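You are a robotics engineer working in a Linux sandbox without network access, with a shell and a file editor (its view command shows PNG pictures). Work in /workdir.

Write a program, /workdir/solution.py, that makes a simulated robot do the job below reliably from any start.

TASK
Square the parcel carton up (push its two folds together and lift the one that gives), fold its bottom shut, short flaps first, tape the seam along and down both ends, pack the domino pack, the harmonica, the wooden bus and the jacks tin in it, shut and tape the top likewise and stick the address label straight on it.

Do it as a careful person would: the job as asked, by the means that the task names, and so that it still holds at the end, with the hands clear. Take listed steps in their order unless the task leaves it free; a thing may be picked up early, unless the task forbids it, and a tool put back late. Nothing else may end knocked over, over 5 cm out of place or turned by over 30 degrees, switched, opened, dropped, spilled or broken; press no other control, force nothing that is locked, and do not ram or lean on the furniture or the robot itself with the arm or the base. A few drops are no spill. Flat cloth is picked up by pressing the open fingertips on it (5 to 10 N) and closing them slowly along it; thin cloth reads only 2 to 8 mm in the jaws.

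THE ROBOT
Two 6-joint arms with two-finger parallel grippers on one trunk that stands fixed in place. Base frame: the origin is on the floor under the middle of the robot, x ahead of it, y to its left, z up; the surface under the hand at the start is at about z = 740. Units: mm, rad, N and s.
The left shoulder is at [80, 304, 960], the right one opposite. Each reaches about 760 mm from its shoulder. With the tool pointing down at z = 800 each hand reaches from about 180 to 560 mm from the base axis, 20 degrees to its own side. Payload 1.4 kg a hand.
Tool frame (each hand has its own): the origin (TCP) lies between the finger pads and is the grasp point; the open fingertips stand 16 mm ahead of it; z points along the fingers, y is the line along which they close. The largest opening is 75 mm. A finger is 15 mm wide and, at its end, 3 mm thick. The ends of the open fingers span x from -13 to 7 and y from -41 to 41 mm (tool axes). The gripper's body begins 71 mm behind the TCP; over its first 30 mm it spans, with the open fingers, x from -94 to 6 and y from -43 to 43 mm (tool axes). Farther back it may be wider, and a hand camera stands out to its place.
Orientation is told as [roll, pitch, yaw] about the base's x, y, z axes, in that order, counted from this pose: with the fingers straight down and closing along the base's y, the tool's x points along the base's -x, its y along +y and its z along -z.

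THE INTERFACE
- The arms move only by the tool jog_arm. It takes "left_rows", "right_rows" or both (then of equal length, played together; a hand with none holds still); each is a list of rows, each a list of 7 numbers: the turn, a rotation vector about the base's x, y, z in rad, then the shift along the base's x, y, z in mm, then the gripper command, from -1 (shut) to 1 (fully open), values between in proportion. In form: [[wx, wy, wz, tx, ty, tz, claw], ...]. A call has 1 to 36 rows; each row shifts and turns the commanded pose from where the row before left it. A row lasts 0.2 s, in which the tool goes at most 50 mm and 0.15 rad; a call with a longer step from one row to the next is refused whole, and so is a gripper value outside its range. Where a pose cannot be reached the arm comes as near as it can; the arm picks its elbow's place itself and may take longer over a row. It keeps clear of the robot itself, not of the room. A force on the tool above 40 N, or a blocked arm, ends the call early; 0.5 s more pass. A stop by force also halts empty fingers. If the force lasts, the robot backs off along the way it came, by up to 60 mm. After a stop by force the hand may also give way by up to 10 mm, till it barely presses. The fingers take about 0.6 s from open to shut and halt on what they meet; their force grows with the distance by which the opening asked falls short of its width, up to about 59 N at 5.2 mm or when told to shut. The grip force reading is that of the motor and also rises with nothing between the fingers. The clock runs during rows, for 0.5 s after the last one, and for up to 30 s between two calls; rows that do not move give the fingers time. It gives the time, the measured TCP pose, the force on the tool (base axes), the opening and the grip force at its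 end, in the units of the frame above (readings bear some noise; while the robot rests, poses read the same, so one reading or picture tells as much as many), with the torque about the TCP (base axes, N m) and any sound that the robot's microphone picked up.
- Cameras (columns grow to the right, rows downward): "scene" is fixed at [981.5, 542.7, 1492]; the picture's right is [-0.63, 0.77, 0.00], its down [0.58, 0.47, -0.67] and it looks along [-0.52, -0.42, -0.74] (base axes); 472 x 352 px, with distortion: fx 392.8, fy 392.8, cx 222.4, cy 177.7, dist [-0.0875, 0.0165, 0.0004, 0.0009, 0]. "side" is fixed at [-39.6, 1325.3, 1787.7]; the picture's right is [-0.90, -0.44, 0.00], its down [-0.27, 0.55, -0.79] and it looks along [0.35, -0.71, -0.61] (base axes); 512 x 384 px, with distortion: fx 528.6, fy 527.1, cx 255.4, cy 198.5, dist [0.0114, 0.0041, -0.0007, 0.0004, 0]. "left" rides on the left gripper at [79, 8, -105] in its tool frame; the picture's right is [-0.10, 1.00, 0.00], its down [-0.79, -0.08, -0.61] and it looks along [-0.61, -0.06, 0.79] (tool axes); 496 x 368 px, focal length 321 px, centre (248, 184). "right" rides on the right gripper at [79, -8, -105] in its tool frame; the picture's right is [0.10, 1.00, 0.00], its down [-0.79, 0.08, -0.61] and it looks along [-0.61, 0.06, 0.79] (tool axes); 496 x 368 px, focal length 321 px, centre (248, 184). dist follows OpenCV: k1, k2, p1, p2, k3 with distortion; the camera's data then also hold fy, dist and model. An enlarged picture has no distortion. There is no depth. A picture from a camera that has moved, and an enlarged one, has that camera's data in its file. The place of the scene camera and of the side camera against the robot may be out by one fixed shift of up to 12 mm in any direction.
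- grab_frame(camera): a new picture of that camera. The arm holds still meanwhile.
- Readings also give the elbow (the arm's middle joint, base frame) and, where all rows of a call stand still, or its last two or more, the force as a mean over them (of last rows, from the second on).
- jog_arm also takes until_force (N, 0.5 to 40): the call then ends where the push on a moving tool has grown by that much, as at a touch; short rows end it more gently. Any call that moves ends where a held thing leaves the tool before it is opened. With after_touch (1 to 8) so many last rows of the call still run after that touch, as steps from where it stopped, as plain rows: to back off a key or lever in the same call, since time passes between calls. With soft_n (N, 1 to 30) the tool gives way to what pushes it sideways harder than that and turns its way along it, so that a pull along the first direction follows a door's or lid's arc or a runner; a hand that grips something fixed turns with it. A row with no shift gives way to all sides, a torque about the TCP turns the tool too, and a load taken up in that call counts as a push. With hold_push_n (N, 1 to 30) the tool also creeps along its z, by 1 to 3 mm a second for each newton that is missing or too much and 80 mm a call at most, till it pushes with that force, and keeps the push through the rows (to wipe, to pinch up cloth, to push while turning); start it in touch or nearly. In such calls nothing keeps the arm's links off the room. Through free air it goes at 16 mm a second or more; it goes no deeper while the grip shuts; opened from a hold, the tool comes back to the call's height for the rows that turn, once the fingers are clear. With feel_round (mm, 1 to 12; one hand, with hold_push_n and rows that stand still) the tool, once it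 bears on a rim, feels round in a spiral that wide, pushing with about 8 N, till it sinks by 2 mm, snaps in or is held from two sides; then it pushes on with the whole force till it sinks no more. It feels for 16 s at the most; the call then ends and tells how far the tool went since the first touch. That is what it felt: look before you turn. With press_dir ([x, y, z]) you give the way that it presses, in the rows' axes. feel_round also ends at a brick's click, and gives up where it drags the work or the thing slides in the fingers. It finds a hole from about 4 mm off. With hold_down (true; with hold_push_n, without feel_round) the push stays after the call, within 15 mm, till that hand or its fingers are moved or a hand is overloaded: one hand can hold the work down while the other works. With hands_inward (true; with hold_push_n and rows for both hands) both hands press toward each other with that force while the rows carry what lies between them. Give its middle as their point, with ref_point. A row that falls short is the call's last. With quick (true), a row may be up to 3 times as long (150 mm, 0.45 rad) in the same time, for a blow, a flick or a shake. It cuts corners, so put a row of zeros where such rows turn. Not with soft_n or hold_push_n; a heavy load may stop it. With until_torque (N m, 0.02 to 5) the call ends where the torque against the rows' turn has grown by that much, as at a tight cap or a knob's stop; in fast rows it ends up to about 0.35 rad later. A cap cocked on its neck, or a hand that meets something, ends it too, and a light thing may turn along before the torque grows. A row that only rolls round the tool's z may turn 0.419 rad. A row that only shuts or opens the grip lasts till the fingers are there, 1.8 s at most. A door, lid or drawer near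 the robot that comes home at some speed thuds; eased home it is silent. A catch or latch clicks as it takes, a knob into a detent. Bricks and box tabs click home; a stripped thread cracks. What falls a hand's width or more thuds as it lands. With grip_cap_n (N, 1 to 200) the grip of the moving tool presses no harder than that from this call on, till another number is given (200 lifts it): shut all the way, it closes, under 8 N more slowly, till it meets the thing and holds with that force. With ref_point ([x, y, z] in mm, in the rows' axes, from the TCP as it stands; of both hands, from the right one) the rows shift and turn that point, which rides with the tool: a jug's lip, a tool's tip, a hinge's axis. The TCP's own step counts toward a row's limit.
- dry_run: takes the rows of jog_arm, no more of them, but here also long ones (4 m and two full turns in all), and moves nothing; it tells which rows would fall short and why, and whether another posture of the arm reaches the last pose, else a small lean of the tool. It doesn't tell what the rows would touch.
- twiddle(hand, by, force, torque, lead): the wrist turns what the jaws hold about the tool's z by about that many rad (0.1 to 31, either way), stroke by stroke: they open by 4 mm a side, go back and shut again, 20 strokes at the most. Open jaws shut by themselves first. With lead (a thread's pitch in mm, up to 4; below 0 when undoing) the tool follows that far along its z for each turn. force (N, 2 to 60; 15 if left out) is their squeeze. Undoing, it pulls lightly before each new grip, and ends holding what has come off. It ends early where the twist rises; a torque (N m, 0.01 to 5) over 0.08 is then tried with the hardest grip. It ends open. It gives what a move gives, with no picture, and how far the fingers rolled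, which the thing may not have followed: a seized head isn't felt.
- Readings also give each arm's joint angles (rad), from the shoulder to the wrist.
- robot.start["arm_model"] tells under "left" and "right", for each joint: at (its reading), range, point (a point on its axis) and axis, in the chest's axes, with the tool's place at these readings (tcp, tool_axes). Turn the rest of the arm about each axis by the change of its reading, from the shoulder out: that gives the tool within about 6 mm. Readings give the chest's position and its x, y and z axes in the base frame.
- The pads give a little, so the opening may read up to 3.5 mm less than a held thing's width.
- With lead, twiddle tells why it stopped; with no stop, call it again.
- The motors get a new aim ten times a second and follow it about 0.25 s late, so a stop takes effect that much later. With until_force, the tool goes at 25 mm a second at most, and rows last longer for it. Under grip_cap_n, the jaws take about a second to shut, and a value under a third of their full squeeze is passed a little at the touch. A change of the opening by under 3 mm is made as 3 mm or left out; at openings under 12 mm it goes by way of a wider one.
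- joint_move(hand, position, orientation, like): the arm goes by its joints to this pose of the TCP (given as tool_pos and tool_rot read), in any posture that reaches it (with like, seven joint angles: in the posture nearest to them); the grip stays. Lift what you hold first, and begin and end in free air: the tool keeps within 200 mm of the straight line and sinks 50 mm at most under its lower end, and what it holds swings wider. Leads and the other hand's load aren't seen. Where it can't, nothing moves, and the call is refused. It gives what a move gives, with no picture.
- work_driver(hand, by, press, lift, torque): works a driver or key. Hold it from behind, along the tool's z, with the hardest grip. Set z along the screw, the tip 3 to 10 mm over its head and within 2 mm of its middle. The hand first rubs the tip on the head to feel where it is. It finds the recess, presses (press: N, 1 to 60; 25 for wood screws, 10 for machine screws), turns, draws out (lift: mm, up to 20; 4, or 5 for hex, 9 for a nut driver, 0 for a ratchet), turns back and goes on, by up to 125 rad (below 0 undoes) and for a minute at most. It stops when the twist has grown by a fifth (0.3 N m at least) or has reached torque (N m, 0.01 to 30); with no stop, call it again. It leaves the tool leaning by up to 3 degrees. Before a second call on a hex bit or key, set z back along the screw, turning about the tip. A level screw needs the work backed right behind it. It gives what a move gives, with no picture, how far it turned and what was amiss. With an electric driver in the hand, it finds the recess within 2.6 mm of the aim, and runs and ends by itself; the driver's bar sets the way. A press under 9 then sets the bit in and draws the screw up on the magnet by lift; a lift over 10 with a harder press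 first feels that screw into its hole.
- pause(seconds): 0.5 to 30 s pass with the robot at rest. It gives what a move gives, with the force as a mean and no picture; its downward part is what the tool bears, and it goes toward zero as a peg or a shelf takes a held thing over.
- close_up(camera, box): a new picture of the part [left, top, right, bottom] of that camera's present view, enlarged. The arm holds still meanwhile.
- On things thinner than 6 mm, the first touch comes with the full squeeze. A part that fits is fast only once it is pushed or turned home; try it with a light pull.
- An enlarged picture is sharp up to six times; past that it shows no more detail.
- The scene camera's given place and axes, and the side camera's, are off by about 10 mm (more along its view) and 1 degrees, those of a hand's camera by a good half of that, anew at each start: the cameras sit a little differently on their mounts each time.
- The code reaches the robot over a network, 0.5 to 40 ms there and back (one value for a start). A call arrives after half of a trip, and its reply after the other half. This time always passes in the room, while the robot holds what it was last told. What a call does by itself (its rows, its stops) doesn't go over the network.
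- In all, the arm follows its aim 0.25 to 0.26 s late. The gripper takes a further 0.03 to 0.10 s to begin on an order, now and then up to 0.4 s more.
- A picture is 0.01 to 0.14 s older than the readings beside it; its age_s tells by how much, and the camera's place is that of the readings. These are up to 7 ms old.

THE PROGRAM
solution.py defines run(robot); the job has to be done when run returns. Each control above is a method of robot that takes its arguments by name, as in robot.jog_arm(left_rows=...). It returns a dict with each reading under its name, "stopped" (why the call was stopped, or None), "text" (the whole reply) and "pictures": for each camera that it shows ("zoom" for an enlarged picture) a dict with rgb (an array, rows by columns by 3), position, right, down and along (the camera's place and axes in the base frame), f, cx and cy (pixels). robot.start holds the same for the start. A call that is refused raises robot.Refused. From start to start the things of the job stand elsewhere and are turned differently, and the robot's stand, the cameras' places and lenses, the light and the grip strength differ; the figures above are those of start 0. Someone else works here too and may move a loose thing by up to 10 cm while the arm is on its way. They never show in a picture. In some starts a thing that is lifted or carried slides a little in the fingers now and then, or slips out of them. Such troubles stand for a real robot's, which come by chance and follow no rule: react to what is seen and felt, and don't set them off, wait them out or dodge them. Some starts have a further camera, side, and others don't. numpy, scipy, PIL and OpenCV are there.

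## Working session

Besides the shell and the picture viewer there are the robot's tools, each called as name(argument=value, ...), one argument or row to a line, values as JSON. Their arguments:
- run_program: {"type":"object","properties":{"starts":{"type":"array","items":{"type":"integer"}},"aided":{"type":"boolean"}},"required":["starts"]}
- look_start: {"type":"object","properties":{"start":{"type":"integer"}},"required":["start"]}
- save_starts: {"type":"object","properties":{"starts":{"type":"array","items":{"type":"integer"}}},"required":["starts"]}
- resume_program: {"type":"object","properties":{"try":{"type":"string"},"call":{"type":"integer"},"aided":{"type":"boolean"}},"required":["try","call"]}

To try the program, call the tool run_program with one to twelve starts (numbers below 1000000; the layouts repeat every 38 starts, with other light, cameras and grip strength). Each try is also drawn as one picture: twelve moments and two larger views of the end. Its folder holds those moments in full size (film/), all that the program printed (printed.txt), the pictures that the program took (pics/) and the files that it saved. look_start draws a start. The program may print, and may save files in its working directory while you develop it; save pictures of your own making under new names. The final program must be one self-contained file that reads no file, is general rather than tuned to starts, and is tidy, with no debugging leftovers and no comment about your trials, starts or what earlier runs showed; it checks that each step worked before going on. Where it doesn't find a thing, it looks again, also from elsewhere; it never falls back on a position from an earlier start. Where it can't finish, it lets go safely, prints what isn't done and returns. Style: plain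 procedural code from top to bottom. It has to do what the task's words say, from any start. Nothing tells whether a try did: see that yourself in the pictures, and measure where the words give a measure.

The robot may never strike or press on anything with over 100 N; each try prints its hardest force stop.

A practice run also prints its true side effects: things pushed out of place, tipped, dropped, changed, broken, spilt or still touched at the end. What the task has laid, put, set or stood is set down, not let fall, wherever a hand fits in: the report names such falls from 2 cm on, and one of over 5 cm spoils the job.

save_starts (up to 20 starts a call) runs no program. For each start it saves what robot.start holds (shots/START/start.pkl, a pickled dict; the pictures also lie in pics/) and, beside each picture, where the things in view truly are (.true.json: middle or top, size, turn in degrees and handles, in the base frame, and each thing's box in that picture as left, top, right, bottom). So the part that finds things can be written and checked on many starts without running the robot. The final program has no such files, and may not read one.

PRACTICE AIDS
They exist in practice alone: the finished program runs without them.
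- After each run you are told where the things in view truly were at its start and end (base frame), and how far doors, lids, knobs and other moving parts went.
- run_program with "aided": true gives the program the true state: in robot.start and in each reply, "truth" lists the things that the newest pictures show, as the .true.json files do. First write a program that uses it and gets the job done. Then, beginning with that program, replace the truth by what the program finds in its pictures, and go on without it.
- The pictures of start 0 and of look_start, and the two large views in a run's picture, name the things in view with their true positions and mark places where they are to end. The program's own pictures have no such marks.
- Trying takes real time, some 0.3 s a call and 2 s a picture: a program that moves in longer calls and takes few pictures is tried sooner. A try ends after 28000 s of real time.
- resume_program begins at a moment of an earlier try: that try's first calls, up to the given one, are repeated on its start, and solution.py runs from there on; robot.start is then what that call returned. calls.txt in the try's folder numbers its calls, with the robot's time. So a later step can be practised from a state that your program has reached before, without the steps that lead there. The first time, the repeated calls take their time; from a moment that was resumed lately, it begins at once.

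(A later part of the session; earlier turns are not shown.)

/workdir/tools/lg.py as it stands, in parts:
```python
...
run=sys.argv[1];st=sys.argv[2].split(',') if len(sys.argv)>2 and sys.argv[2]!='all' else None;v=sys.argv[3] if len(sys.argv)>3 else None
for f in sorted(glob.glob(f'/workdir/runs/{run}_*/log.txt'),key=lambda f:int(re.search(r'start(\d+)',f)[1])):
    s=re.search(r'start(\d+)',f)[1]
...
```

```bash
cd /workdir; cat src/p9_run.py
```

```text
# ---------------------------------------------------------------- the job

def begin(robot):
    state.update(robot=robot, reading=robot.start, heard="", aim={}, mount={}, colour={}, items={},
                 opening={hand: FULL_OPENING for hand in HANDS}, errors={hand: np.zeros(15) for hand in HANDS},
                 load={hand: np.zeros((0, 4)) for hand in HANDS}, holding=dict.fromkeys(HANDS),
                 solids={"table": [(vec(500, 0, 800), np.eye(3), vec(400, 800, 70)),
                                   (vec(700, 0, 900), np.eye(3), vec(110, 500, 200))]})
    state["gun shift"] = 0
    resync(*HANDS)


def furnish(flat, gun, label):
    """Note what stands on the table; all beyond the board's far edge and its left end is kept clear of."""
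    x, y, _ = state["board"]
    state["solids"] = {"table": [(vec(x + 200, y, 640), np.eye(3), vec(410, 900, 100)), *board_solid(*state["board"])],
                       "beyond": [(vec(x + 356, y, 857), rot(Y * 0.38), vec(60, 300, 190)),
                                  (vec(x, y + 660, 760), np.eye(3), vec(200, 140, 25))]}
    note_flat(flat)
    note_gun(gun)
    note_label(label)


def survey():
    """Calibrate on the board, and find the flat carton, the tape gun and the label."""
    views = [snapshot(hand) for hand in HANDS]
    for q in SURVEY:
        travel_joints({hand: vec(*q) for hand in HANDS})
        views += [snapshot(hand) for hand in HANDS]
    views, board, flat, misfits = calibrate(views)
    report("survey", views, (board, flat), np.median(misfits))
    require(len(misfits) > 300 and np.median(misfits) < 1.5, "the board and the flat carton cannot be made out")
    views = [dict(view, free=unhidden(view)) for view in views]
    learn_colours(views, flat_solid(*flat), board_solid(*board))
    state.update(board=board, solids={})
    furnish(flat, see_gun([view for view in views if view["hand"] == "right"])[0],
            see_label([view for view in views if view["hand"] == "left"])[0])


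def clear_board():
    """Find the things that are to be packed, and move those that lie where the carton is handled."""
    for hand in HANDS:
        find_items(hand, [name for name in PACKING if PACKING[name][0] == hand])
    for name in PACKING:
        balls = as_balls(state["solids"][name], (np.zeros(3), np.eye(3)))
        if (np.abs(balls[:, 1] - state["board"][1]) - balls[:, 3]).min() < 195:
            take_item(name)
            set_aside(name)


def place_flat():
    x, y, _ = state["board"]
    for _ in range(3):
        flat = see_flat()
        if room_to_raise(flat) > 7:
            return
        slide_flat(max((vec(max(x, 450) + ahead, y + aside, yaw) for ahead in (0, 15) for aside in (-10, 0, 10, 20)
                        for yaw in (-0.2, -0.1, 0)), key=room_to_raise))


def raise_tube():
    if state["carton"][1][3] < 0.25:
        place_flat()
    if state["carton"][1][3] < 1.05:
        lift_fold()
        require(see_carton(shear=0.15)[3] > 1.05, "the fold has not stayed up")


def stand_tube():
    if state["carton"][0] == "lying":
        stand_up()
        see_carton(shear=0.1)
    require(state["carton"][0] == "on flaps", "the carton has not stood up")


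def square_tube():
    true_up(np.radians(132), np.radians(91))
    require(abs(see_carton(shear=0.08)[3] - SQUARE) < 0.11, "the carton is not square")


def shut_short_flaps():
    if abs(wrap(state["carton"][1][2] - SQUARE, np.pi)) > 0.15 or norm(carton_place()[:2] - work_place(SQUARE)[:2]) > 35:
        turn_carton(work_place(SQUARE))
        see_carton()
        require(abs(wrap(state["carton"][1][2] - SQUARE, np.pi)) < 0.15, "the carton has not turned")
    fold_short_flaps(148)
    require(see_carton(short=0.2)[4:6].min() > 0.4, "a short flap still stands up")
    expect_carton(shear=SQUARE, short=SQUARE)
    state["seen"] = state["carton"]


def turn_for_taping():
    in_hand = gun_in_hand(gun_tilt(handy_place(state["gun"])))
    goal = aim = taping_place(in_hand)
    for _ in range(3):
        turn_carton(aim)
        see_carton()
        report("taping room", [], goal * vec(1, 1, 100), room_to_tape(carton_place(), in_hand, 6))
        if room_to_tape(carton_place(), in_hand, 6) > 0:
            return
        aim = aim + np.clip(goal - carton_place(), vec(-10, -10, -0.06), vec(10, 10, 0.06)) / 2
    require(room_to_tape(carton_place(), in_hand) > -5, "the ends of the seam are out of reach")


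def shut_long_flaps():
    for hand in HANDS[::-1]:
        fold_long_flap(hand)
        require(see_carton(long=0.2)[4 + hinges("long")[hand][2]] > 0.6, "a long flap has not folded")


def tape():
    in_hand = gun_in_hand(gun_tilt(handy_place(state["gun"])))
    require(room_to_tape(carton_place(), in_hand) > -12, "the ends of the seam are out of reach")
    in_one_piece = tape_seam()
    see_carton(long=0.15)
    require(seam_taped() and in_one_piece, "the seam is not taped from end to end")
    expect_carton(long=SQUARE)


def turn_up():
    if state["carton"][0] == "on flaps":
        turn_over()
    see_carton(long=0.1)
    if carton_gapes() != (state["carton"][0] == "on bottom"):        # both ways up it has the same outline
        stance, fold = ("on bottom", 0) if carton_gapes() else ("on flaps", SQUARE)
        expect_carton(stance, short=fold, long=fold)
        state["seen"] = state["carton"]
    require(state["carton"][0] == "on bottom", "the carton has not turned over")


def seek_lost(name):
    """Find a thing that has slipped; what fell over the carton and is not on the table lies in the carton."""
    place = state["items"][name][:2]
    if not succeeds(f"find the {name} on the table", lambda: find_items(PACKING[name][0], [name], [place])):
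        require(norm(place - carton_place()[:2]) < 130, f"the {name} is lost")
        print(f"The {name} has fallen into the carton.")
        del state["items"][name], state["solids"][name]


def pack(name):
    if state.pop("lost", None) == name:
        seek_lost(name)
    if name not in state["items"]:
        return
    if reach_to_pack(carton_place()) < 0.15:
        turn_carton(packing_place())
        see_carton()
    if take_item(name)[2]:
        set_aside(name)
        take_item(name)
    put_in(name)
    see_carton()


def label():
    if "label laid" not in state:
        take_label()
        lay_label()
    press_label(*see_laid_label())
    skew = np.degrees(see_laid_label()[1] - lid_spot()[1])
    print(f"The label lies {abs(skew):.0f} degrees off the seam's line.")


STEPS = (("look the table over", survey), ("clear the board", clear_board),
         ("raise the fold", raise_tube), ("stand the carton up", stand_tube), ("square the carton", square_tube),
         ("fold the bottom's short flaps", shut_short_flaps), ("turn the carton for taping", turn_for_taping),
         ("fold the bottom's long flaps", shut_long_flaps), ("tape the bottom", tape), ("turn the carton over", turn_up),
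         *((f"pack the {name}", lambda name=name: pack(name)) for name in PACKING),
         ("fold the top's short flaps", shut_short_flaps), ("turn the carton for taping again", turn_for_taping),
         ("fold the top's long flaps", shut_long_flaps), ("tape the top", tape), ("stick the label on", label),
         ("put the tape gun back in its place", restore_gun), ("take the hands away", lambda: park(*HANDS)))


def note_loss(hand):
    """Note about where a thing has fallen that is no longer in the fingers."""
    name, place = state["holding"][hand], tip_place(hand)[:2]
    let_go(hand)
    print(f"The {name} has slipped from the fingers.")
    if name == "gun":
        note_gun(vec(*place, state["gun"][2]))
    else:
        note_item(name, vec(*place, 0))
        state["lost"] = name


def draw_back(hand):
    """Let go of the carton and take the hand out of the work."""
    pose = tool_pose(hand)
    if state["holding"][hand] not in (None, "label"):
        grip([hand], 0, 8)
        if jaw_width(hand) < 10:
            note_loss(hand)
    if not state["holding"][hand]:
        grip([hand], max(jaw_width(hand), 30))
    rise = 55 + 70 * (state["holding"][hand] == "gun" and pose[0][2] > BOARD_TOP + 150)
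    first = backed_off(pose, 40) if state["carton"][0] == "lying" else raised(pose, rise)
    move({hand: [within_reach(hand, first), within_reach(hand, raised(backed_off(pose, 40), rise + 15))]}, 20)
    resync(hand)


def put_down(hand):
    name = state["holding"][hand]
    if name in PACKING:
        set_aside(name)
    elif name:
        put_gun_back() if name == "gun" else put_label_back()
    park(hand)


def succeeds(what, action):
    try:
        action()
    except (RuntimeError, ValueError, state["robot"].Refused) as trouble:
        print(f"Could not {what}: {trouble}")
        return False
    return True


def achieved(what, step):
    """Try a step up to three times; after each mishap the hands are freed and the carton is measured anew."""
    for _ in range(3):
        if succeeds(what, step):
            return True
        if "carton" in state:
            doubt_carton()
        for remedy, hands in ((draw_back, HANDS[::-1]), (put_down, HANDS)):
            for hand in hands:
                succeeds(f"free the {hand} hand", lambda: remedy(hand))
        if "carton" in state and "label laid" not in state:
            succeeds("find the carton", lambda: see_carton(0.1, 0.1, 0.2))
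    return False


def run(robot):
    begin(robot)
    for number, (what, step) in enumerate(STEPS):
        if not achieved(what, step):
            print("Not done:", ", ".join(what for what, _ in STEPS[number:]))
            return
    print("The parcel is packed, taped and labelled.")
```

```bash
cd /workdir; grep -n "def gun_solid" -A22 src/p4_things.py; grep -n "ROLLER\b\|ROLLER_RADIUS\|LONG_WALL\b" src/p4_things.py src/p5_carton.py src/p1_core.py | head -8
```

```text
125:def gun_solid(middle, R, nose=True):
126-    """The tape gun: x runs from the handle to the roller, z along the roller."""
127-    solid = [(middle + R @ vec(x, -17.5, 0), R, vec(21.5, 11.5, 16)) for x in (-131.5, -88.5, -45.5)]
128-    solid += drum(middle + R @ ROLL, R, 54, 25)
129-    if nose:
130-        solid += [(middle + R @ vec(112, -36, 0), R @ rot(Z * -0.5), vec(42, 18, GUN_HALF_WIDTH)),
131-                  (middle + R @ ROLL, R, vec(22, 22, GUN_HALF_WIDTH))]
132-    return solid
133-
134-
135-def lying_gun(x, y, yaw, nose=True):
136-    return gun_solid(vec(x, y, BOARD_TOP + GUN_HALF_WIDTH), rot(Z * yaw), nose)
137-
138-
139-def feeder_solid(x, y, yaw):
140-    return [(vec(x, y, BOARD_TOP + FEEDER[2] / 2), rot(Z * yaw), FEEDER / 2)]
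141-
142-
143-def label_solid(x, y, yaw, z=BOARD_TOP + FEEDER[2]):
144-    return [(vec(x, y, z), rot(Z * yaw), LABEL / 2)]
145-
146-
147-def item_signal(name, view):
src/p4_things.py:20:ROLL, ROLLER, ROLLER_RADIUS, GUN_HALF_WIDTH = vec(38, 11, 0), vec(142, -51, 0), 11.5, 29
src/p5_carton.py:9:HINGE_RISE = (SHORT_WALL / 2, SHORT_WALL / 2, LONG_WALL / 2, LONG_WALL / 2)
src/p5_carton.py:10:RIM = -LONG_WALL / 2 - FLAP
src/p5_carton.py:20:    height = LONG_WALL / 2 + (FLAP if stance == "on flaps" else CARD / 2)
src/p5_carton.py:99:    return likeness(state["views"], dark, [(vec(x, y, BOARD_TOP + LONG_WALL + FLAP), rot(Z * yaw), vec(100, 65, 0.1))]) > 0.3
src/p5_carton.py:258:    hinge = walls(stance, figures)[2][0] - heading(yaw) * LONG_WALL / 2
src/p5_carton.py:266:        tall, deep = SHORT + CARD, LONG_WALL + FLAP
src/p5_carton.py:318:        spot = middle + vec(*(goal - middle[:2]) * share, LONG_WALL / 2 + 60 + lift) + HALF_SHORT * cross(along, Z)
```

```bash
cd /workdir; for d in runs/09[0-9]_* runs/10*_*; do [ -f $d/log.txt ] && grep -H "snap" $d/log.txt | grep -v "heard: snap$" | grep -v "heard: rip, snap$" | sed 's#runs/##; s#/log.txt##' | cut -c1-150; done | head -50
```

```text
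093_start40:  [412] r r [ 244. -145.  968.] F[-6. -2. -6.] w21.9  heard: rip, snap, rip, snap, rip, snap, rip, snap
094_start82:  [371] r r [ 256. -148.  972.] F[-4. -2. -5.] w21.8  heard: rip, snap, rip, snap
094_start85:  [359] r r [ 245. -150.  965.] F[-6. -4. -3.] w21.9  heard: snap, rip, snap
096_start76:  [378] r r [ 232. -126.  969.] F[-6. -2. -5.] w21.8  heard: snap, rip, snap
096_start98:  [340] r r [ 232. -135.  968.] F[-6. -0. -6.] w21.8  heard: rip, snap, rip, snap
097_start76:  [421] r r [ 238. -120.  973.] F[-6. -1. -5.] w21.8  heard: snap, rip, snap
101_start101:  [389] r r [ 267. -151.  979.] F[-6. -1. -6.] w21.9  heard: snap, rip, snap
101_start105:  [378] r r [ 257. -155.  965.] F[-6. -2. -5.] w21.8  heard: rip, snap, rip, snap, rip, snap, rip, snap
101_start107:  [451] r r [ 214. -112.  939.] F[-2. -2. -4.] w21.8  heard: snap, rip
101_start108:  [345] r r [546.  18. 989.] F[ 3.  2. -6.] w21.8  heard: rip, snap, rip, snap, rip
101_start111:  [399] r r [ 256. -160.  965.] F[-5. -2. -6.] w21.8  heard: rip, snap, rip, snap
101_start113:  [367] r r [532. -42. 986.] F[ 4.  2. -5.] w21.8  heard: rip, snap, rip
101_start113:  [376] r r [ 218. -174.  939.] F[-4. -0. -4.] w21.8  heard: rip, snap, rip
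101_start76:  [366] r r [531.  -4. 989.] F[ 5.  1. -5.] w21.8  heard: rip, snap, rip
101_start76:  [443] r r [533.  -4. 989.] F[ 4.  1. -4.] w21.8  heard: rip, snap, rip
101_start76:  [452] r r [ 220. -133.  949.] F[-5. -2. -3.] w21.8  heard: rip, snap, rip
101_start79:  [481] r r [ 254. -147.  967.] F[-7. -2. -2.] w21.8  heard: snap, rip, snap, rip, snap
```

```bash
cd /workdir; grep -n "LONG_WALL.*=" src/*.py | head -3; cat tools/zm.py | head -30; ls runs/101_start108 | head -30; python3 tools/zm.py scene 4 250 101_start105 101_start108 101_start76 101_start113 101_start107 101_start106
```

```text
src/p3_calib.py:8:LONG_WALL, SHORT_WALL, FLAP = 91, 82, 76
src/p5_carton.py:20:    height = LONG_WALL / 2 + (FLAP if stance == "on flaps" else CARD / 2)
"""python tools/zm.py cam cols width RUN_startS...  -> all z_ pictures of these runs"""
import sys,glob;sys.path.insert(0,'/workdir/tools');import cv2;from mont import mont
cam,cols,w=sys.argv[1:4];ims=[];lab=[]
for d in sys.argv[4:]:
    for f in sorted(glob.glob(f'/workdir/runs/{d}/z_{cam}_*.png')):
        ims.append(cv2.resize(cv2.imread(f),(int(w),int(w)*3//4),interpolation=cv2.INTER_AREA));lab.append(d.split('start')[1]+'/'+f[-7:-4])
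mont(ims,'/workdir/v/a.png',int(cols),1,lab)
calls.txt
ck
film
film.png
log.txt
pics
printed.txt
rep
solution.py
z_scene_180.png
z_scene_368.png
z_scene_423.png
z_side_180.png
z_side_368.png
z_side_423.png
```

View /workdir/v/a.png

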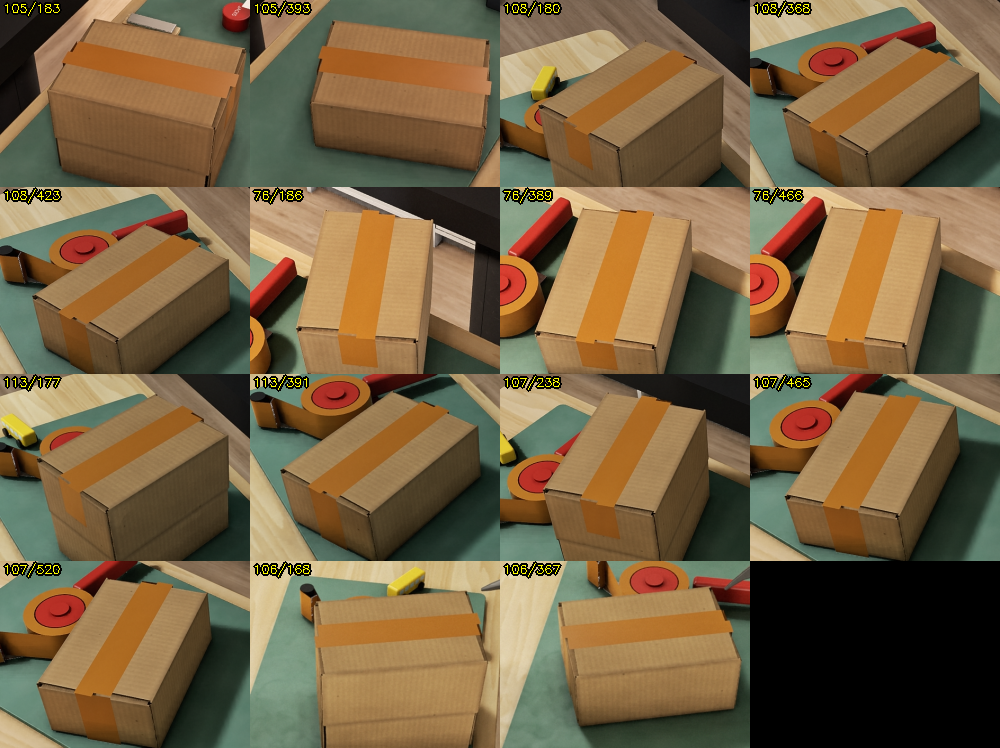

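```bash
cd /workdir; sed -n 1,60p src/p1_core.py; echo ......; sed -n 325,494p src/p1_core.py
```

```text
"""Square up a flat parcel carton, tape its bottom, pack it, tape its top and label it.

Units are mm, rad and N. A pose is (position, rotation matrix) of a tool. The program first
calibrates both arms and their cameras on the packing board; from then on all poses are true ones
in the frame of that calibration, and only move() and tool_pose() deal with the robot's own figures.
A solid is a list of boxes, each (middle, axes, half sizes).
A step that cannot go on raises RuntimeError.
"""
import re

import cv2
import numpy as np

X, Y, Z = np.eye(3)
HANDS = ("left", "right")
SIDE = {"left": 1, "right": -1}
OTHER = {"left": "right", "right": "left"}

state = {}


def require(condition, complaint):
    if not condition:
        raise RuntimeError(complaint)


# ---------------------------------------------------------------- geometry

def vec(*values):
    return np.array(values, float)


def norm(v):
    return float(np.linalg.norm(v))


def unit(v):
    return v / norm(v)


def level(v):
    return v * vec(1, 1, 0)


def cross(a, b):
    return vec(a[1] * b[2] - a[2] * b[1], a[2] * b[0] - a[0] * b[2], a[0] * b[1] - a[1] * b[0])


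def rot(w):
    """Rotation matrix of a rotation vector."""
    return cv2.Rodrigues(np.asarray(w, float))[0]


def rotvec(R):
    return cv2.Rodrigues(R)[0].ravel()


def axes(x, y, z):
    return np.column_stack([x, y, z])

......
    """Take a resting, untouched tool's place as the place that it was last sent to."""
    for hand in hands:
        state["aim"][hand] = read_pose(hand)


def play(stations, speed, spin, wait=0, patience=4, **options):
    """Send the hands through stations (position, rotation, opening) given in the robot's own figures.

    A station that proves just out of reach is left out. True if a touch ended the move."""
    rows, aims, legs = {hand: [] for hand in stations}, {hand: [state["aim"][hand]] for hand in stations}, []
    for number, leg in enumerate(zip(*stations.values())):
        steps = {hand: (rotvec(R @ aims[hand][-1][1].T), p - aims[hand][-1][0], opening)
                 for hand, (p, R, opening) in zip(stations, leg)}
        count = int(max(max(norm(w) / spin, norm(d) / speed) for w, d, _ in steps.values())) + 1
        legs += [number] * count
        for hand, (w, d, opening) in steps.items():
            p, R = aims[hand][-1]
            rows[hand] += [[*(w / count), *(d / count), min(2 * opening / FULL_OPENING - 1, 1)]] * count
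            aims[hand] += [(p + d * k / count, rot(w * k / count) @ R) for k in range(1, count + 1)]
    legs += legs[-1:] * wait
    for hand in stations:
        rows[hand] += [[0] * 6 + rows[hand][-1][6:]] * wait
        aims[hand] += aims[hand][-1:] * wait
        state["opening"][hand] = stations[hand][-1][2]
    for first in range(0, len(legs), 36):
        batch = {hand + "_rows": np.array(rows[hand][first:first + 36]).tolist() for hand in stations}
        reply = command("jog_arm", **batch, **options)
        state["heard"] += " ".join(re.findall(r"heard:.*", reply["text"]))
        if reply["stopped"]:
            resync(*stations)
            require("until_force" in options, reply["stopped"])
            return True
        short = re.search(r"out of reach.*?\(row (\d+)", reply["text"])
        done = min(first + (int(short[1]) if short else 36), len(legs))
        state["aim"].update({hand: aims[hand][done] for hand in stations})
        if short and patience and legs[done - 1] < legs[-1]:
            rest = {hand: path[legs[done - 1] + 1:] for hand, path in stations.items()}
            return play(rest, speed, spin, wait, patience - 1, **options)
        if short:
            require(all(norm(read_pose(hand)[0] - aims[hand][-1][0]) < 25 for hand in stations), "a pose is out of reach")
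            break
    return False


def move(paths, speed=40, spin=0.12, wait=0, opening=None, slack=0.1, **options):
    """Move hands along lists of true poses, each with an optional opening. True if a touch ended it."""
    stations = {}
    for hand, path in paths.items():
        stations[hand] = []
        width = state["opening"][hand] if opening is None else opening
        for pose in path:
            q, margin = motor_joints(hand, pose)
            require(margin > -slack, f"the {hand} hand cannot reach {pose[0].round()}")
            width = pose[2] if len(pose) > 2 else width
            stations[hand].append((*arm_at(hand, np.clip(q, JOINT_LOW + 0.01, JOINT_HIGH - 0.01))[:2], width))
    return play(stations, speed, spin, wait, **options)


def shift(hand, by, speed=40, **options):
    p, R = state["aim"][hand]
    return play({hand: [(p + by, R, state["opening"][hand])]}, speed, 0.12, **options)


def grip(hands, opening, wait=4, **options):
    play({hand: [(*state["aim"][hand], opening)] for hand in hands}, 40, 0.12, wait, **options)


def jaw_width(hand):
    return state["reading"][hand + "_grip_width"]


def pick_up(hand, name, pose):
    """Note that the hand has taken a thing while at this pose."""
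    state["holding"][hand], state["load"][hand] = name, as_balls(state["solids"].pop(name), pose)


def let_go(hand):
    state["holding"][hand], state["load"][hand] = None, np.zeros((0, 4))


def joint_line(a, b):
    """Joint angles from a (left out) to b, close enough together to be checked and followed."""
    count = int(np.abs((b - a) * vec(500, 450, 400, 280, 220, 130)).sum() / 35) + 1
    return [a + (b - a) * k / count for k in range(1, count + 1)]


def find_route(hand, start, goal, other, skip, margin):
    """A way through joint space that keeps clear, by as few and as slight detours as will do."""
    boxes, tool = obstacles(skip), tool_balls(hand)
    ends = [(arm_at(hand, q)[0], clearance(hand, q, tool, boxes, other) - 2) for q in (start, goal)]
    least = min(joints_for(hand, *arm_at(hand, start)[:2])[1], 0) - 0.05
    if ends[1][1] < -4:
        return None

    def is_clear(q):
        p, R = arm_at(hand, q)[:2]
        needed = min([margin] + [room + 0.15 * max(norm(p - end) - 20, 0) for end, room in ends])
        return clearance(hand, q, tool, boxes, other) >= needed and joints_for(hand, p, R)[1] > least

    chance = np.random.default_rng(0)
    for attempt in range(1500):
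        detours = (chance.normal(size=(2, 6)) * 0.4 * chance.random() + chance.random((2, 1)) * UPWARD) * min(attempt / 60, 1)
        shares = vec(0, 1) + chance.random(2) ** 2 * vec(0.4, -0.4)
        vias = [start + (goal - start) * share + detour for share, detour in zip(shares, detours)]
        stops = [start, *np.clip(vias, JOINT_LOW + 0.15, JOINT_HIGH - 0.15), goal] if attempt else [start, goal]
        route = [q for a, b in zip(stops, stops[1:]) for q in joint_line(a, b)]
        if all(map(is_clear, route[::-4] + route)):
            return route
    return None


def travel_joints(goals, speed=45, skip=(), margin=18):
    """Take the hands to these joint angles through free air: together if they can, else in turn."""
    for order in (list(goals), list(goals)[::-1]):
        places, routes = {hand: present_joints(hand) for hand in HANDS}, {}
        for hand in order:
            other = arm_balls(OTHER[hand], places[OTHER[hand]], tool_balls(OTHER[hand]))
            routes[hand] = find_route(hand, places[hand], goals[hand], other, skip, margin)
            places[hand] = goals[hand]
        if all(routes.values()):
            break
    else:
        require(len(goals) == 2, f"there is no free way for the {hand} hand")
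        for hand in HANDS:
            travel_joints({hand: PARKED}, speed, skip, margin)
        for hand in HANDS:
            travel_joints({hand: goals[hand]}, speed, skip, margin)
        return
    longest = max(map(len, routes.values()))
    even = {hand: [route[(k + 1) * len(route) // longest - 1 if (k + 1) * len(route) >= longest else 0]
                   for k in range(longest)] for hand, route in routes.items()}
    tools = {hand: tool_balls(hand) for hand in HANDS}
    together = len(goals) == 2 and all(
        balls_gap(*(arm_balls(hand, even[hand][k], tools[hand]) for hand in HANDS)) > 45 for k in range(longest))
    for group in [even] if together else [{hand: routes[hand]} for hand in order]:
        play({hand: [(*arm_at(hand, q)[:2], state["opening"][hand]) for q in route]
              for hand, route in group.items()}, speed, speed / 320, wait=1)
    resync(*goals)


def travel(goals, opening=None, **options):
    """Take the hands to these true poses through free air."""
    joints = {}
    for hand, pose in goals.items():
        joints[hand], margin = motor_joints(hand, pose)
        require(margin > 0, f"the {hand} hand cannot reach {pose[0].round()}")
        if opening is not None:
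            state["opening"][hand] = opening
    travel_joints(joints, **options)


def park(*hands):
    for hand in hands:
        if norm(present_joints(hand) - PARKED) > 0.2:
            travel_joints({hand: PARKED})


def settle(goals, speed=20):
    """Move to true poses in free air, then make up for what the soft joints have left."""
    for _ in range(2):
        move({hand: [pose] for hand, pose in goals.items()}, speed)
        resync(*goals)


def room_for(hand, pose, boxes, opening):
    """How well a pose can be taken: the free room round the arm, less where a joint nears its limit."""
    q, margin = motor_joints(hand, pose)
    if margin < 0.03:
        return -100
    return min(clearance(hand, q, hand_balls(hand, opening), boxes), 150 * margin)
```

```bash
cd /workdir; cat src/p7_pack.py; sed -n 147,187p src/p4_things.py
```

```text
# ---------------------------------------------------------------- packing
# The things go side by side into the middle of the carton, clear of the sweep of its short flaps.
# Each has its hand, its place across the carton, that hand's lean, and the height that it stands on.

PACKING = {"harmonica": ("left", -47, -0.3, 0), "wooden bus": ("right", 40, 0.3, 0),
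           "domino pack": ("left", -4, -0.05, 0), "jacks tin": ("left", -4, -0.1, 28)}
CARTON_FLOOR = BOARD_TOP + 2 * CARD
OFF_MIDDLE = 8          # the fingers stand so far beyond the carton's middle when the hand fits its opening
SPARE = 23              # by so much the fingers open wider than a thing
SPOTS = {"left": ((-80, 370), (-110, 170), (30, 440), (0, 240), (-60, 0), (-170, 450), (100, 100)),
         "right": ((20, -420), (120, -400), (-110, -420), (-60, -200), (-60, 0), (100, -100))}


def note_item(name, figures):
    state["items"][name], state["solids"][name] = figures, item_solid(name, *figures)


def find_items(hand, names, first=()):
    """Look down on one spot after another until these things are found."""
    views, missing = [], list(names)
    for spot in [*first, *(state["board"][:2] + spot for spot in SPOTS[hand])]:
        views += look({hand: vec(*spot, BOARD_TOP)}, 360, 0, 1.3)
        for name in list(missing):
            found, quality = see_item(name, views)
            report(name, views, found, quality)
            if quality > max(0.53 - 0.03 * len(views), 0.38):
                note_item(name, found)
                missing.remove(name)
        if not missing:
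            return
    raise RuntimeError("the " + " and the ".join(missing) + " cannot be found")


def item_grasp(name, figures, turn, lean, pitch):
    """The pose in which the fingers straddle a thing, a little off its middle unless it is round."""
    (middle, _, half), yaw, width = item_solid(name, *figures)[0], figures[2] + turn, ITEMS[name][0][1]
    height = max(middle[2] + half[2] - 14 - width / 2 * abs(lean), BOARD_TOP + 4 + (width + SPARE) / 2 * abs(lean))
    spot = vec(*middle[:2], height) + heading(yaw) * OFF_MIDDLE * (name != "jacks tin")
    return placing(spot, rot(Z * yaw) @ rot(X * lean) @ pointing(0, pitch))


def room_at_item(name, pose, boxes):
    hand, width = PACKING[name][0], ITEMS[name][0][1]
    return min(room_for(hand, raised(pose, 8), boxes, width + SPARE), room_for(hand, raised(pose, 8), boxes, width - 10),
               room_for(hand, backed_off(pose, 60), boxes, width + SPARE))


def best_way(name, figures):
    """Turn, lean and pitch of the best grasp: one with room enough, and if possible upright."""
    boxes = obstacles([name])
    turns = np.arange(0, 2 * np.pi, np.pi / 8 if name == "jacks tin" else np.pi)
    _, width, height = ITEMS[name][0]
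    leans = np.linspace(-1, 1, 5) * (height - 13) / (width + SPARE / 2)        # both fingers still bear on its sides
    ways = [(turn, lean, pitch) for turn in turns for lean in leans for pitch in (0, 0.25, -0.25, 0.5, 0.75)]

    def worth(way):
        room = room_at_item(name, item_grasp(name, figures, *way), boxes)
        return min(room, 12) + 4 * min(room - 4, 0) - 8 * abs(way[1]) - 28 * abs(way[2])

    return max(ways, key=worth)


def item_still_there(name):
    """Measure a thing anew from where its hand is, and seek it if it has gone."""
    hand, before = PACKING[name][0], state["items"][name]
    view = snapshot(hand)
    found, quality = see_item(name, [view], before)
    report(name, [view], found, quality)
    if quality < (0.1 if norm(found[:2] - before[:2]) < 8 else 0.4):
        move({hand: [within_reach(hand, backed_off(tool_pose(hand), 30))]})
        find_items(hand, [name], [before[:2]])
        return False
    found[2] = before[2] + wrap(found[2] - before[2], np.pi) * (name != "jacks tin")
    note_item(name, found)
    return norm(found[:2] - before[:2]) < 15 and abs(found[2] - before[2]) < 0.2


def take_item(name):
    """Grasp a thing and lift it; returns the turn, lean and pitch of the grasp."""
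    hand, width = PACKING[name][0], ITEMS[name][0][1]
    park(OTHER[hand])
    for _ in range(6):
        way = state["way"] = best_way(name, state["items"][name])
        p, R = item_grasp(name, state["items"][name], *way)
        hovers = within_reach(hand, (p + R @ vec(25, 0, -95), R)), backed_off((p, R), 60)
        hover = max(hovers, key=lambda pose: min(room_for(hand, pose, obstacles([name]), width + SPARE), 8))
        travel({hand: hover}, width + SPARE, skip=[name])
        if not item_still_there(name):
            continue
        grasp = item_grasp(name, state["items"][name], *way)
        move({hand: [within_reach(hand, backed_off(grasp, 80 if hover is hovers[0] else 60), 0.03)]}, 20)
        settle({hand: backed_off(grasp, 40)})
        if not item_still_there(name):
            continue
        grasp = item_grasp(name, state["items"][name], *way)
        if not move({hand: [backed_off(grasp, 28), grasp]}, 12, until_force=12):
            grip([hand], 0, 7, grip_cap_n=18)
            if 0.55 * width < jaw_width(hand) < width + 6:
                state["held"] = (state["solids"][name][0][0] - grasp[0]) @ grasp[1] * vec(1, 0, 1), DOWN @ rot(Y * way[2])
                pick_up(hand, name, grasp)
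                move({hand: [backed_off(grasp, 60)]}, 20)
                return way
            grip([hand], width + SPARE)
        move({hand: [backed_off(grasp, 60)]})
    raise RuntimeError(f"the {name} cannot be taken")


def setting_down(name, held, spot, R):
    """The pose with rotation R that has a thing, held so in the tool's frame, over the spot and down at its height."""
    middle, turned = held
    return placing(spot + Z * (np.abs((R @ turned)[2]) @ ITEMS[name][0] / 2), R, middle)


def release(name, pose, gap):
    hand = PACKING[name][0]
    move({hand: [backed_off(pose, 45), pose]}, 12, wait=1)
    require(jaw_width(hand) > 10, f"the {name} has slipped from the fingers")
    grip([hand], min(jaw_width(hand) + gap, FULL_OPENING))
    let_go(hand)


def set_aside(name):
    """Lay the held thing on a free part of its hand's side of the board, where it can be taken upright."""
    hand, (x, y, _), boxes = PACKING[name][0], state["board"], obstacles()
    others = obstacles(["table"])

    def laying(place):
        return setting_down(name, state["held"], vec(*place[:2], BOARD_TOP + 1.5), item_grasp(name, place, 0, *state["way"][1:])[1])

    def worth(place):
        balls = as_balls(item_solid(name, *place), (np.zeros(3), np.eye(3)))
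        room = min((distances(balls[:, :3], others) - balls[:, 3]).min() / 2, SIDE[hand] * (balls[:, 1] - y).min() - 215,
                   room_at_item(name, item_grasp(name, place, 0, 0, 0), boxes))
        return min(room, room_at_item(name, laying(place), boxes)) if room > 0 else room

    place = max((vec(x + ahead, y + SIDE[hand] * aside, yaw) for ahead in range(-135, 136, 30)
                 for aside in range(240, 421, 30) for yaw in np.arange(-2, 2.1, 0.5)),
                key=lambda place: min(worth(place), 15) - 0.01 * abs(place[0] - 380))
    travel({hand: backed_off(laying(place), 60)})
    settle({hand: backed_off(laying(place), 45)})
    release(name, laying(place), 20)
    note_item(name, place)
    move({hand: [backed_off(laying(place), 45)]}, 20)


def in_carton(name, place, held):
    """The pose that has the held thing in its place in the carton, as nearly as the hand fits the opening."""
    _, across, lean, height = PACKING[name]
    Q, along = rot(Z * place[2]), np.clip(0, *(OFF_MIDDLE - held[0][0] + vec(-4, 4)))
    return setting_down(name, held, vec(*place[:2], CARTON_FLOOR + height + 2) + Q @ vec(along, across, 0), Q @ rot(X * lean) @ DOWN)


def reach_to_pack(place):
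    """The least margin to the joints' limits on the way into a carton that stands at this place."""
    return min(motor_joints(PACKING[name][0], backed_off(in_carton(name, place, (vec(OFF_MIDDLE, 0, 15), DOWN)), by))[1]
               for name in PACKING for by in (0, 45))


def packing_place():
    x, y, _ = state["board"]
    return max((vec(max(375, x - 128) + ahead, y + aside, yaw) for ahead in (0, 15, 30) for aside in range(-110, 101, 15)
                for yaw in np.arange(-0.2, 0.31, 0.1)), key=reach_to_pack)


def put_in(name):
    """Lower the held thing into the open carton and let go of it."""
    hand, place = PACKING[name][0], carton_place()
    pose = in_carton(name, place, state["held"])
    above = within_reach(hand, backed_off(pose, 205 - PACKING[name][3]))
    entering = within_reach(hand, backed_off(pose, 105 - PACKING[name][3]), 0.05)
    travel({hand: above})
    settle({hand: entering}, 25)
    release(name, pose, 8)
    del state["items"][name]
    move({hand: [backed_off(pose, 45), entering, above]}, 22)
def item_signal(name, view):
    """The signal of a thing; what looks like the table's wood in front of the board is glare on the bus."""
    colours, hiding, (height, width) = ITEMS[name][1], ("gun", "feeder", "label", "carton"), view["free"].shape
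    rays = rays_through(view, np.dstack(np.meshgrid(np.arange(width), np.arange(height))))
    spots = view["eye"] + rays * (view["eye"][2] - BOARD_TOP) / np.maximum(-rays[..., 2:], 1e-3)
    return np.where((beyond_board(spots) < -6) & (name == "wooden bus"),
                    signal(view, colours + ["wood"], ["board"], hiding), signal(view, colours, hidden_by=hiding))


def see_item(name, views, near=None):
    size, _, seen = ITEMS[name]
    signals = [item_signal(name, view) for view in views]
    guess = search_map(views, signals, BOARD_TOP + size[2], seen[:2] / 2, near)
    figures, quality = fit_shape(views, signals, lambda f: item_solid(name, *f, 2), guess, vec(5, 5, 0.12))
    solid = item_solid(name, *figures, 2)
    wider = [(middle, R, half + vec(14, 14, 0)) for middle, R, half in solid]
    rim, rim_area = (covered(views, images, wider) - covered(views, images, solid)
                     for images in (signals, [view["free"] for view in views]))
    return figures, quality * (rim < -0.14 * rim_area)


def see_gun(views):
    def signals(own, around=("board", "wood")):
        return [signal(view, own, around, ["carton"]) for view in views]

    hub = search_map(views, [a + 0.6 * b for a, b in zip(signals(["orange"], ["board"]), signals(["red"], ["wood"]))],
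                     BOARD_TOP + 54, vec(47, 47))
    yaws = np.arange(-np.pi, np.pi, 0.04)
    handles = vec(*hub[:2], BOARD_TOP + 45) + np.array([[rot(Z * yaw) @ vec(x, -28, 0) for x in range(-185, -70, 8)]
                                                        for yaw in yaws])
    total, count = evidence(views, signals(["red"]), handles)
    yaw = yaws[(total / (count + 0.7)).sum(1).argmax()]
    guess = vec(*(hub[:2] - (rot(Z * yaw) @ ROLL)[:2]), yaw)
    return fit_shape(views, signals(["red", "orange"]), lambda f: lying_gun(*f, nose=False), guess, vec(6, 6, 0.06))


def see_label(views):
    signals = [signal(view, ["white"], ["board", "wood", "black"]) for view in views]
    guess = search_map(views, signals, BOARD_TOP + FEEDER[2], LABEL[:2] / 2)
    figures, quality = fit_shape(views, signals, lambda f: label_solid(*f), guess, vec(4, 4, 0.08))
    return vec(*figures[:2], wrap(figures[2], np.pi)), quality
```

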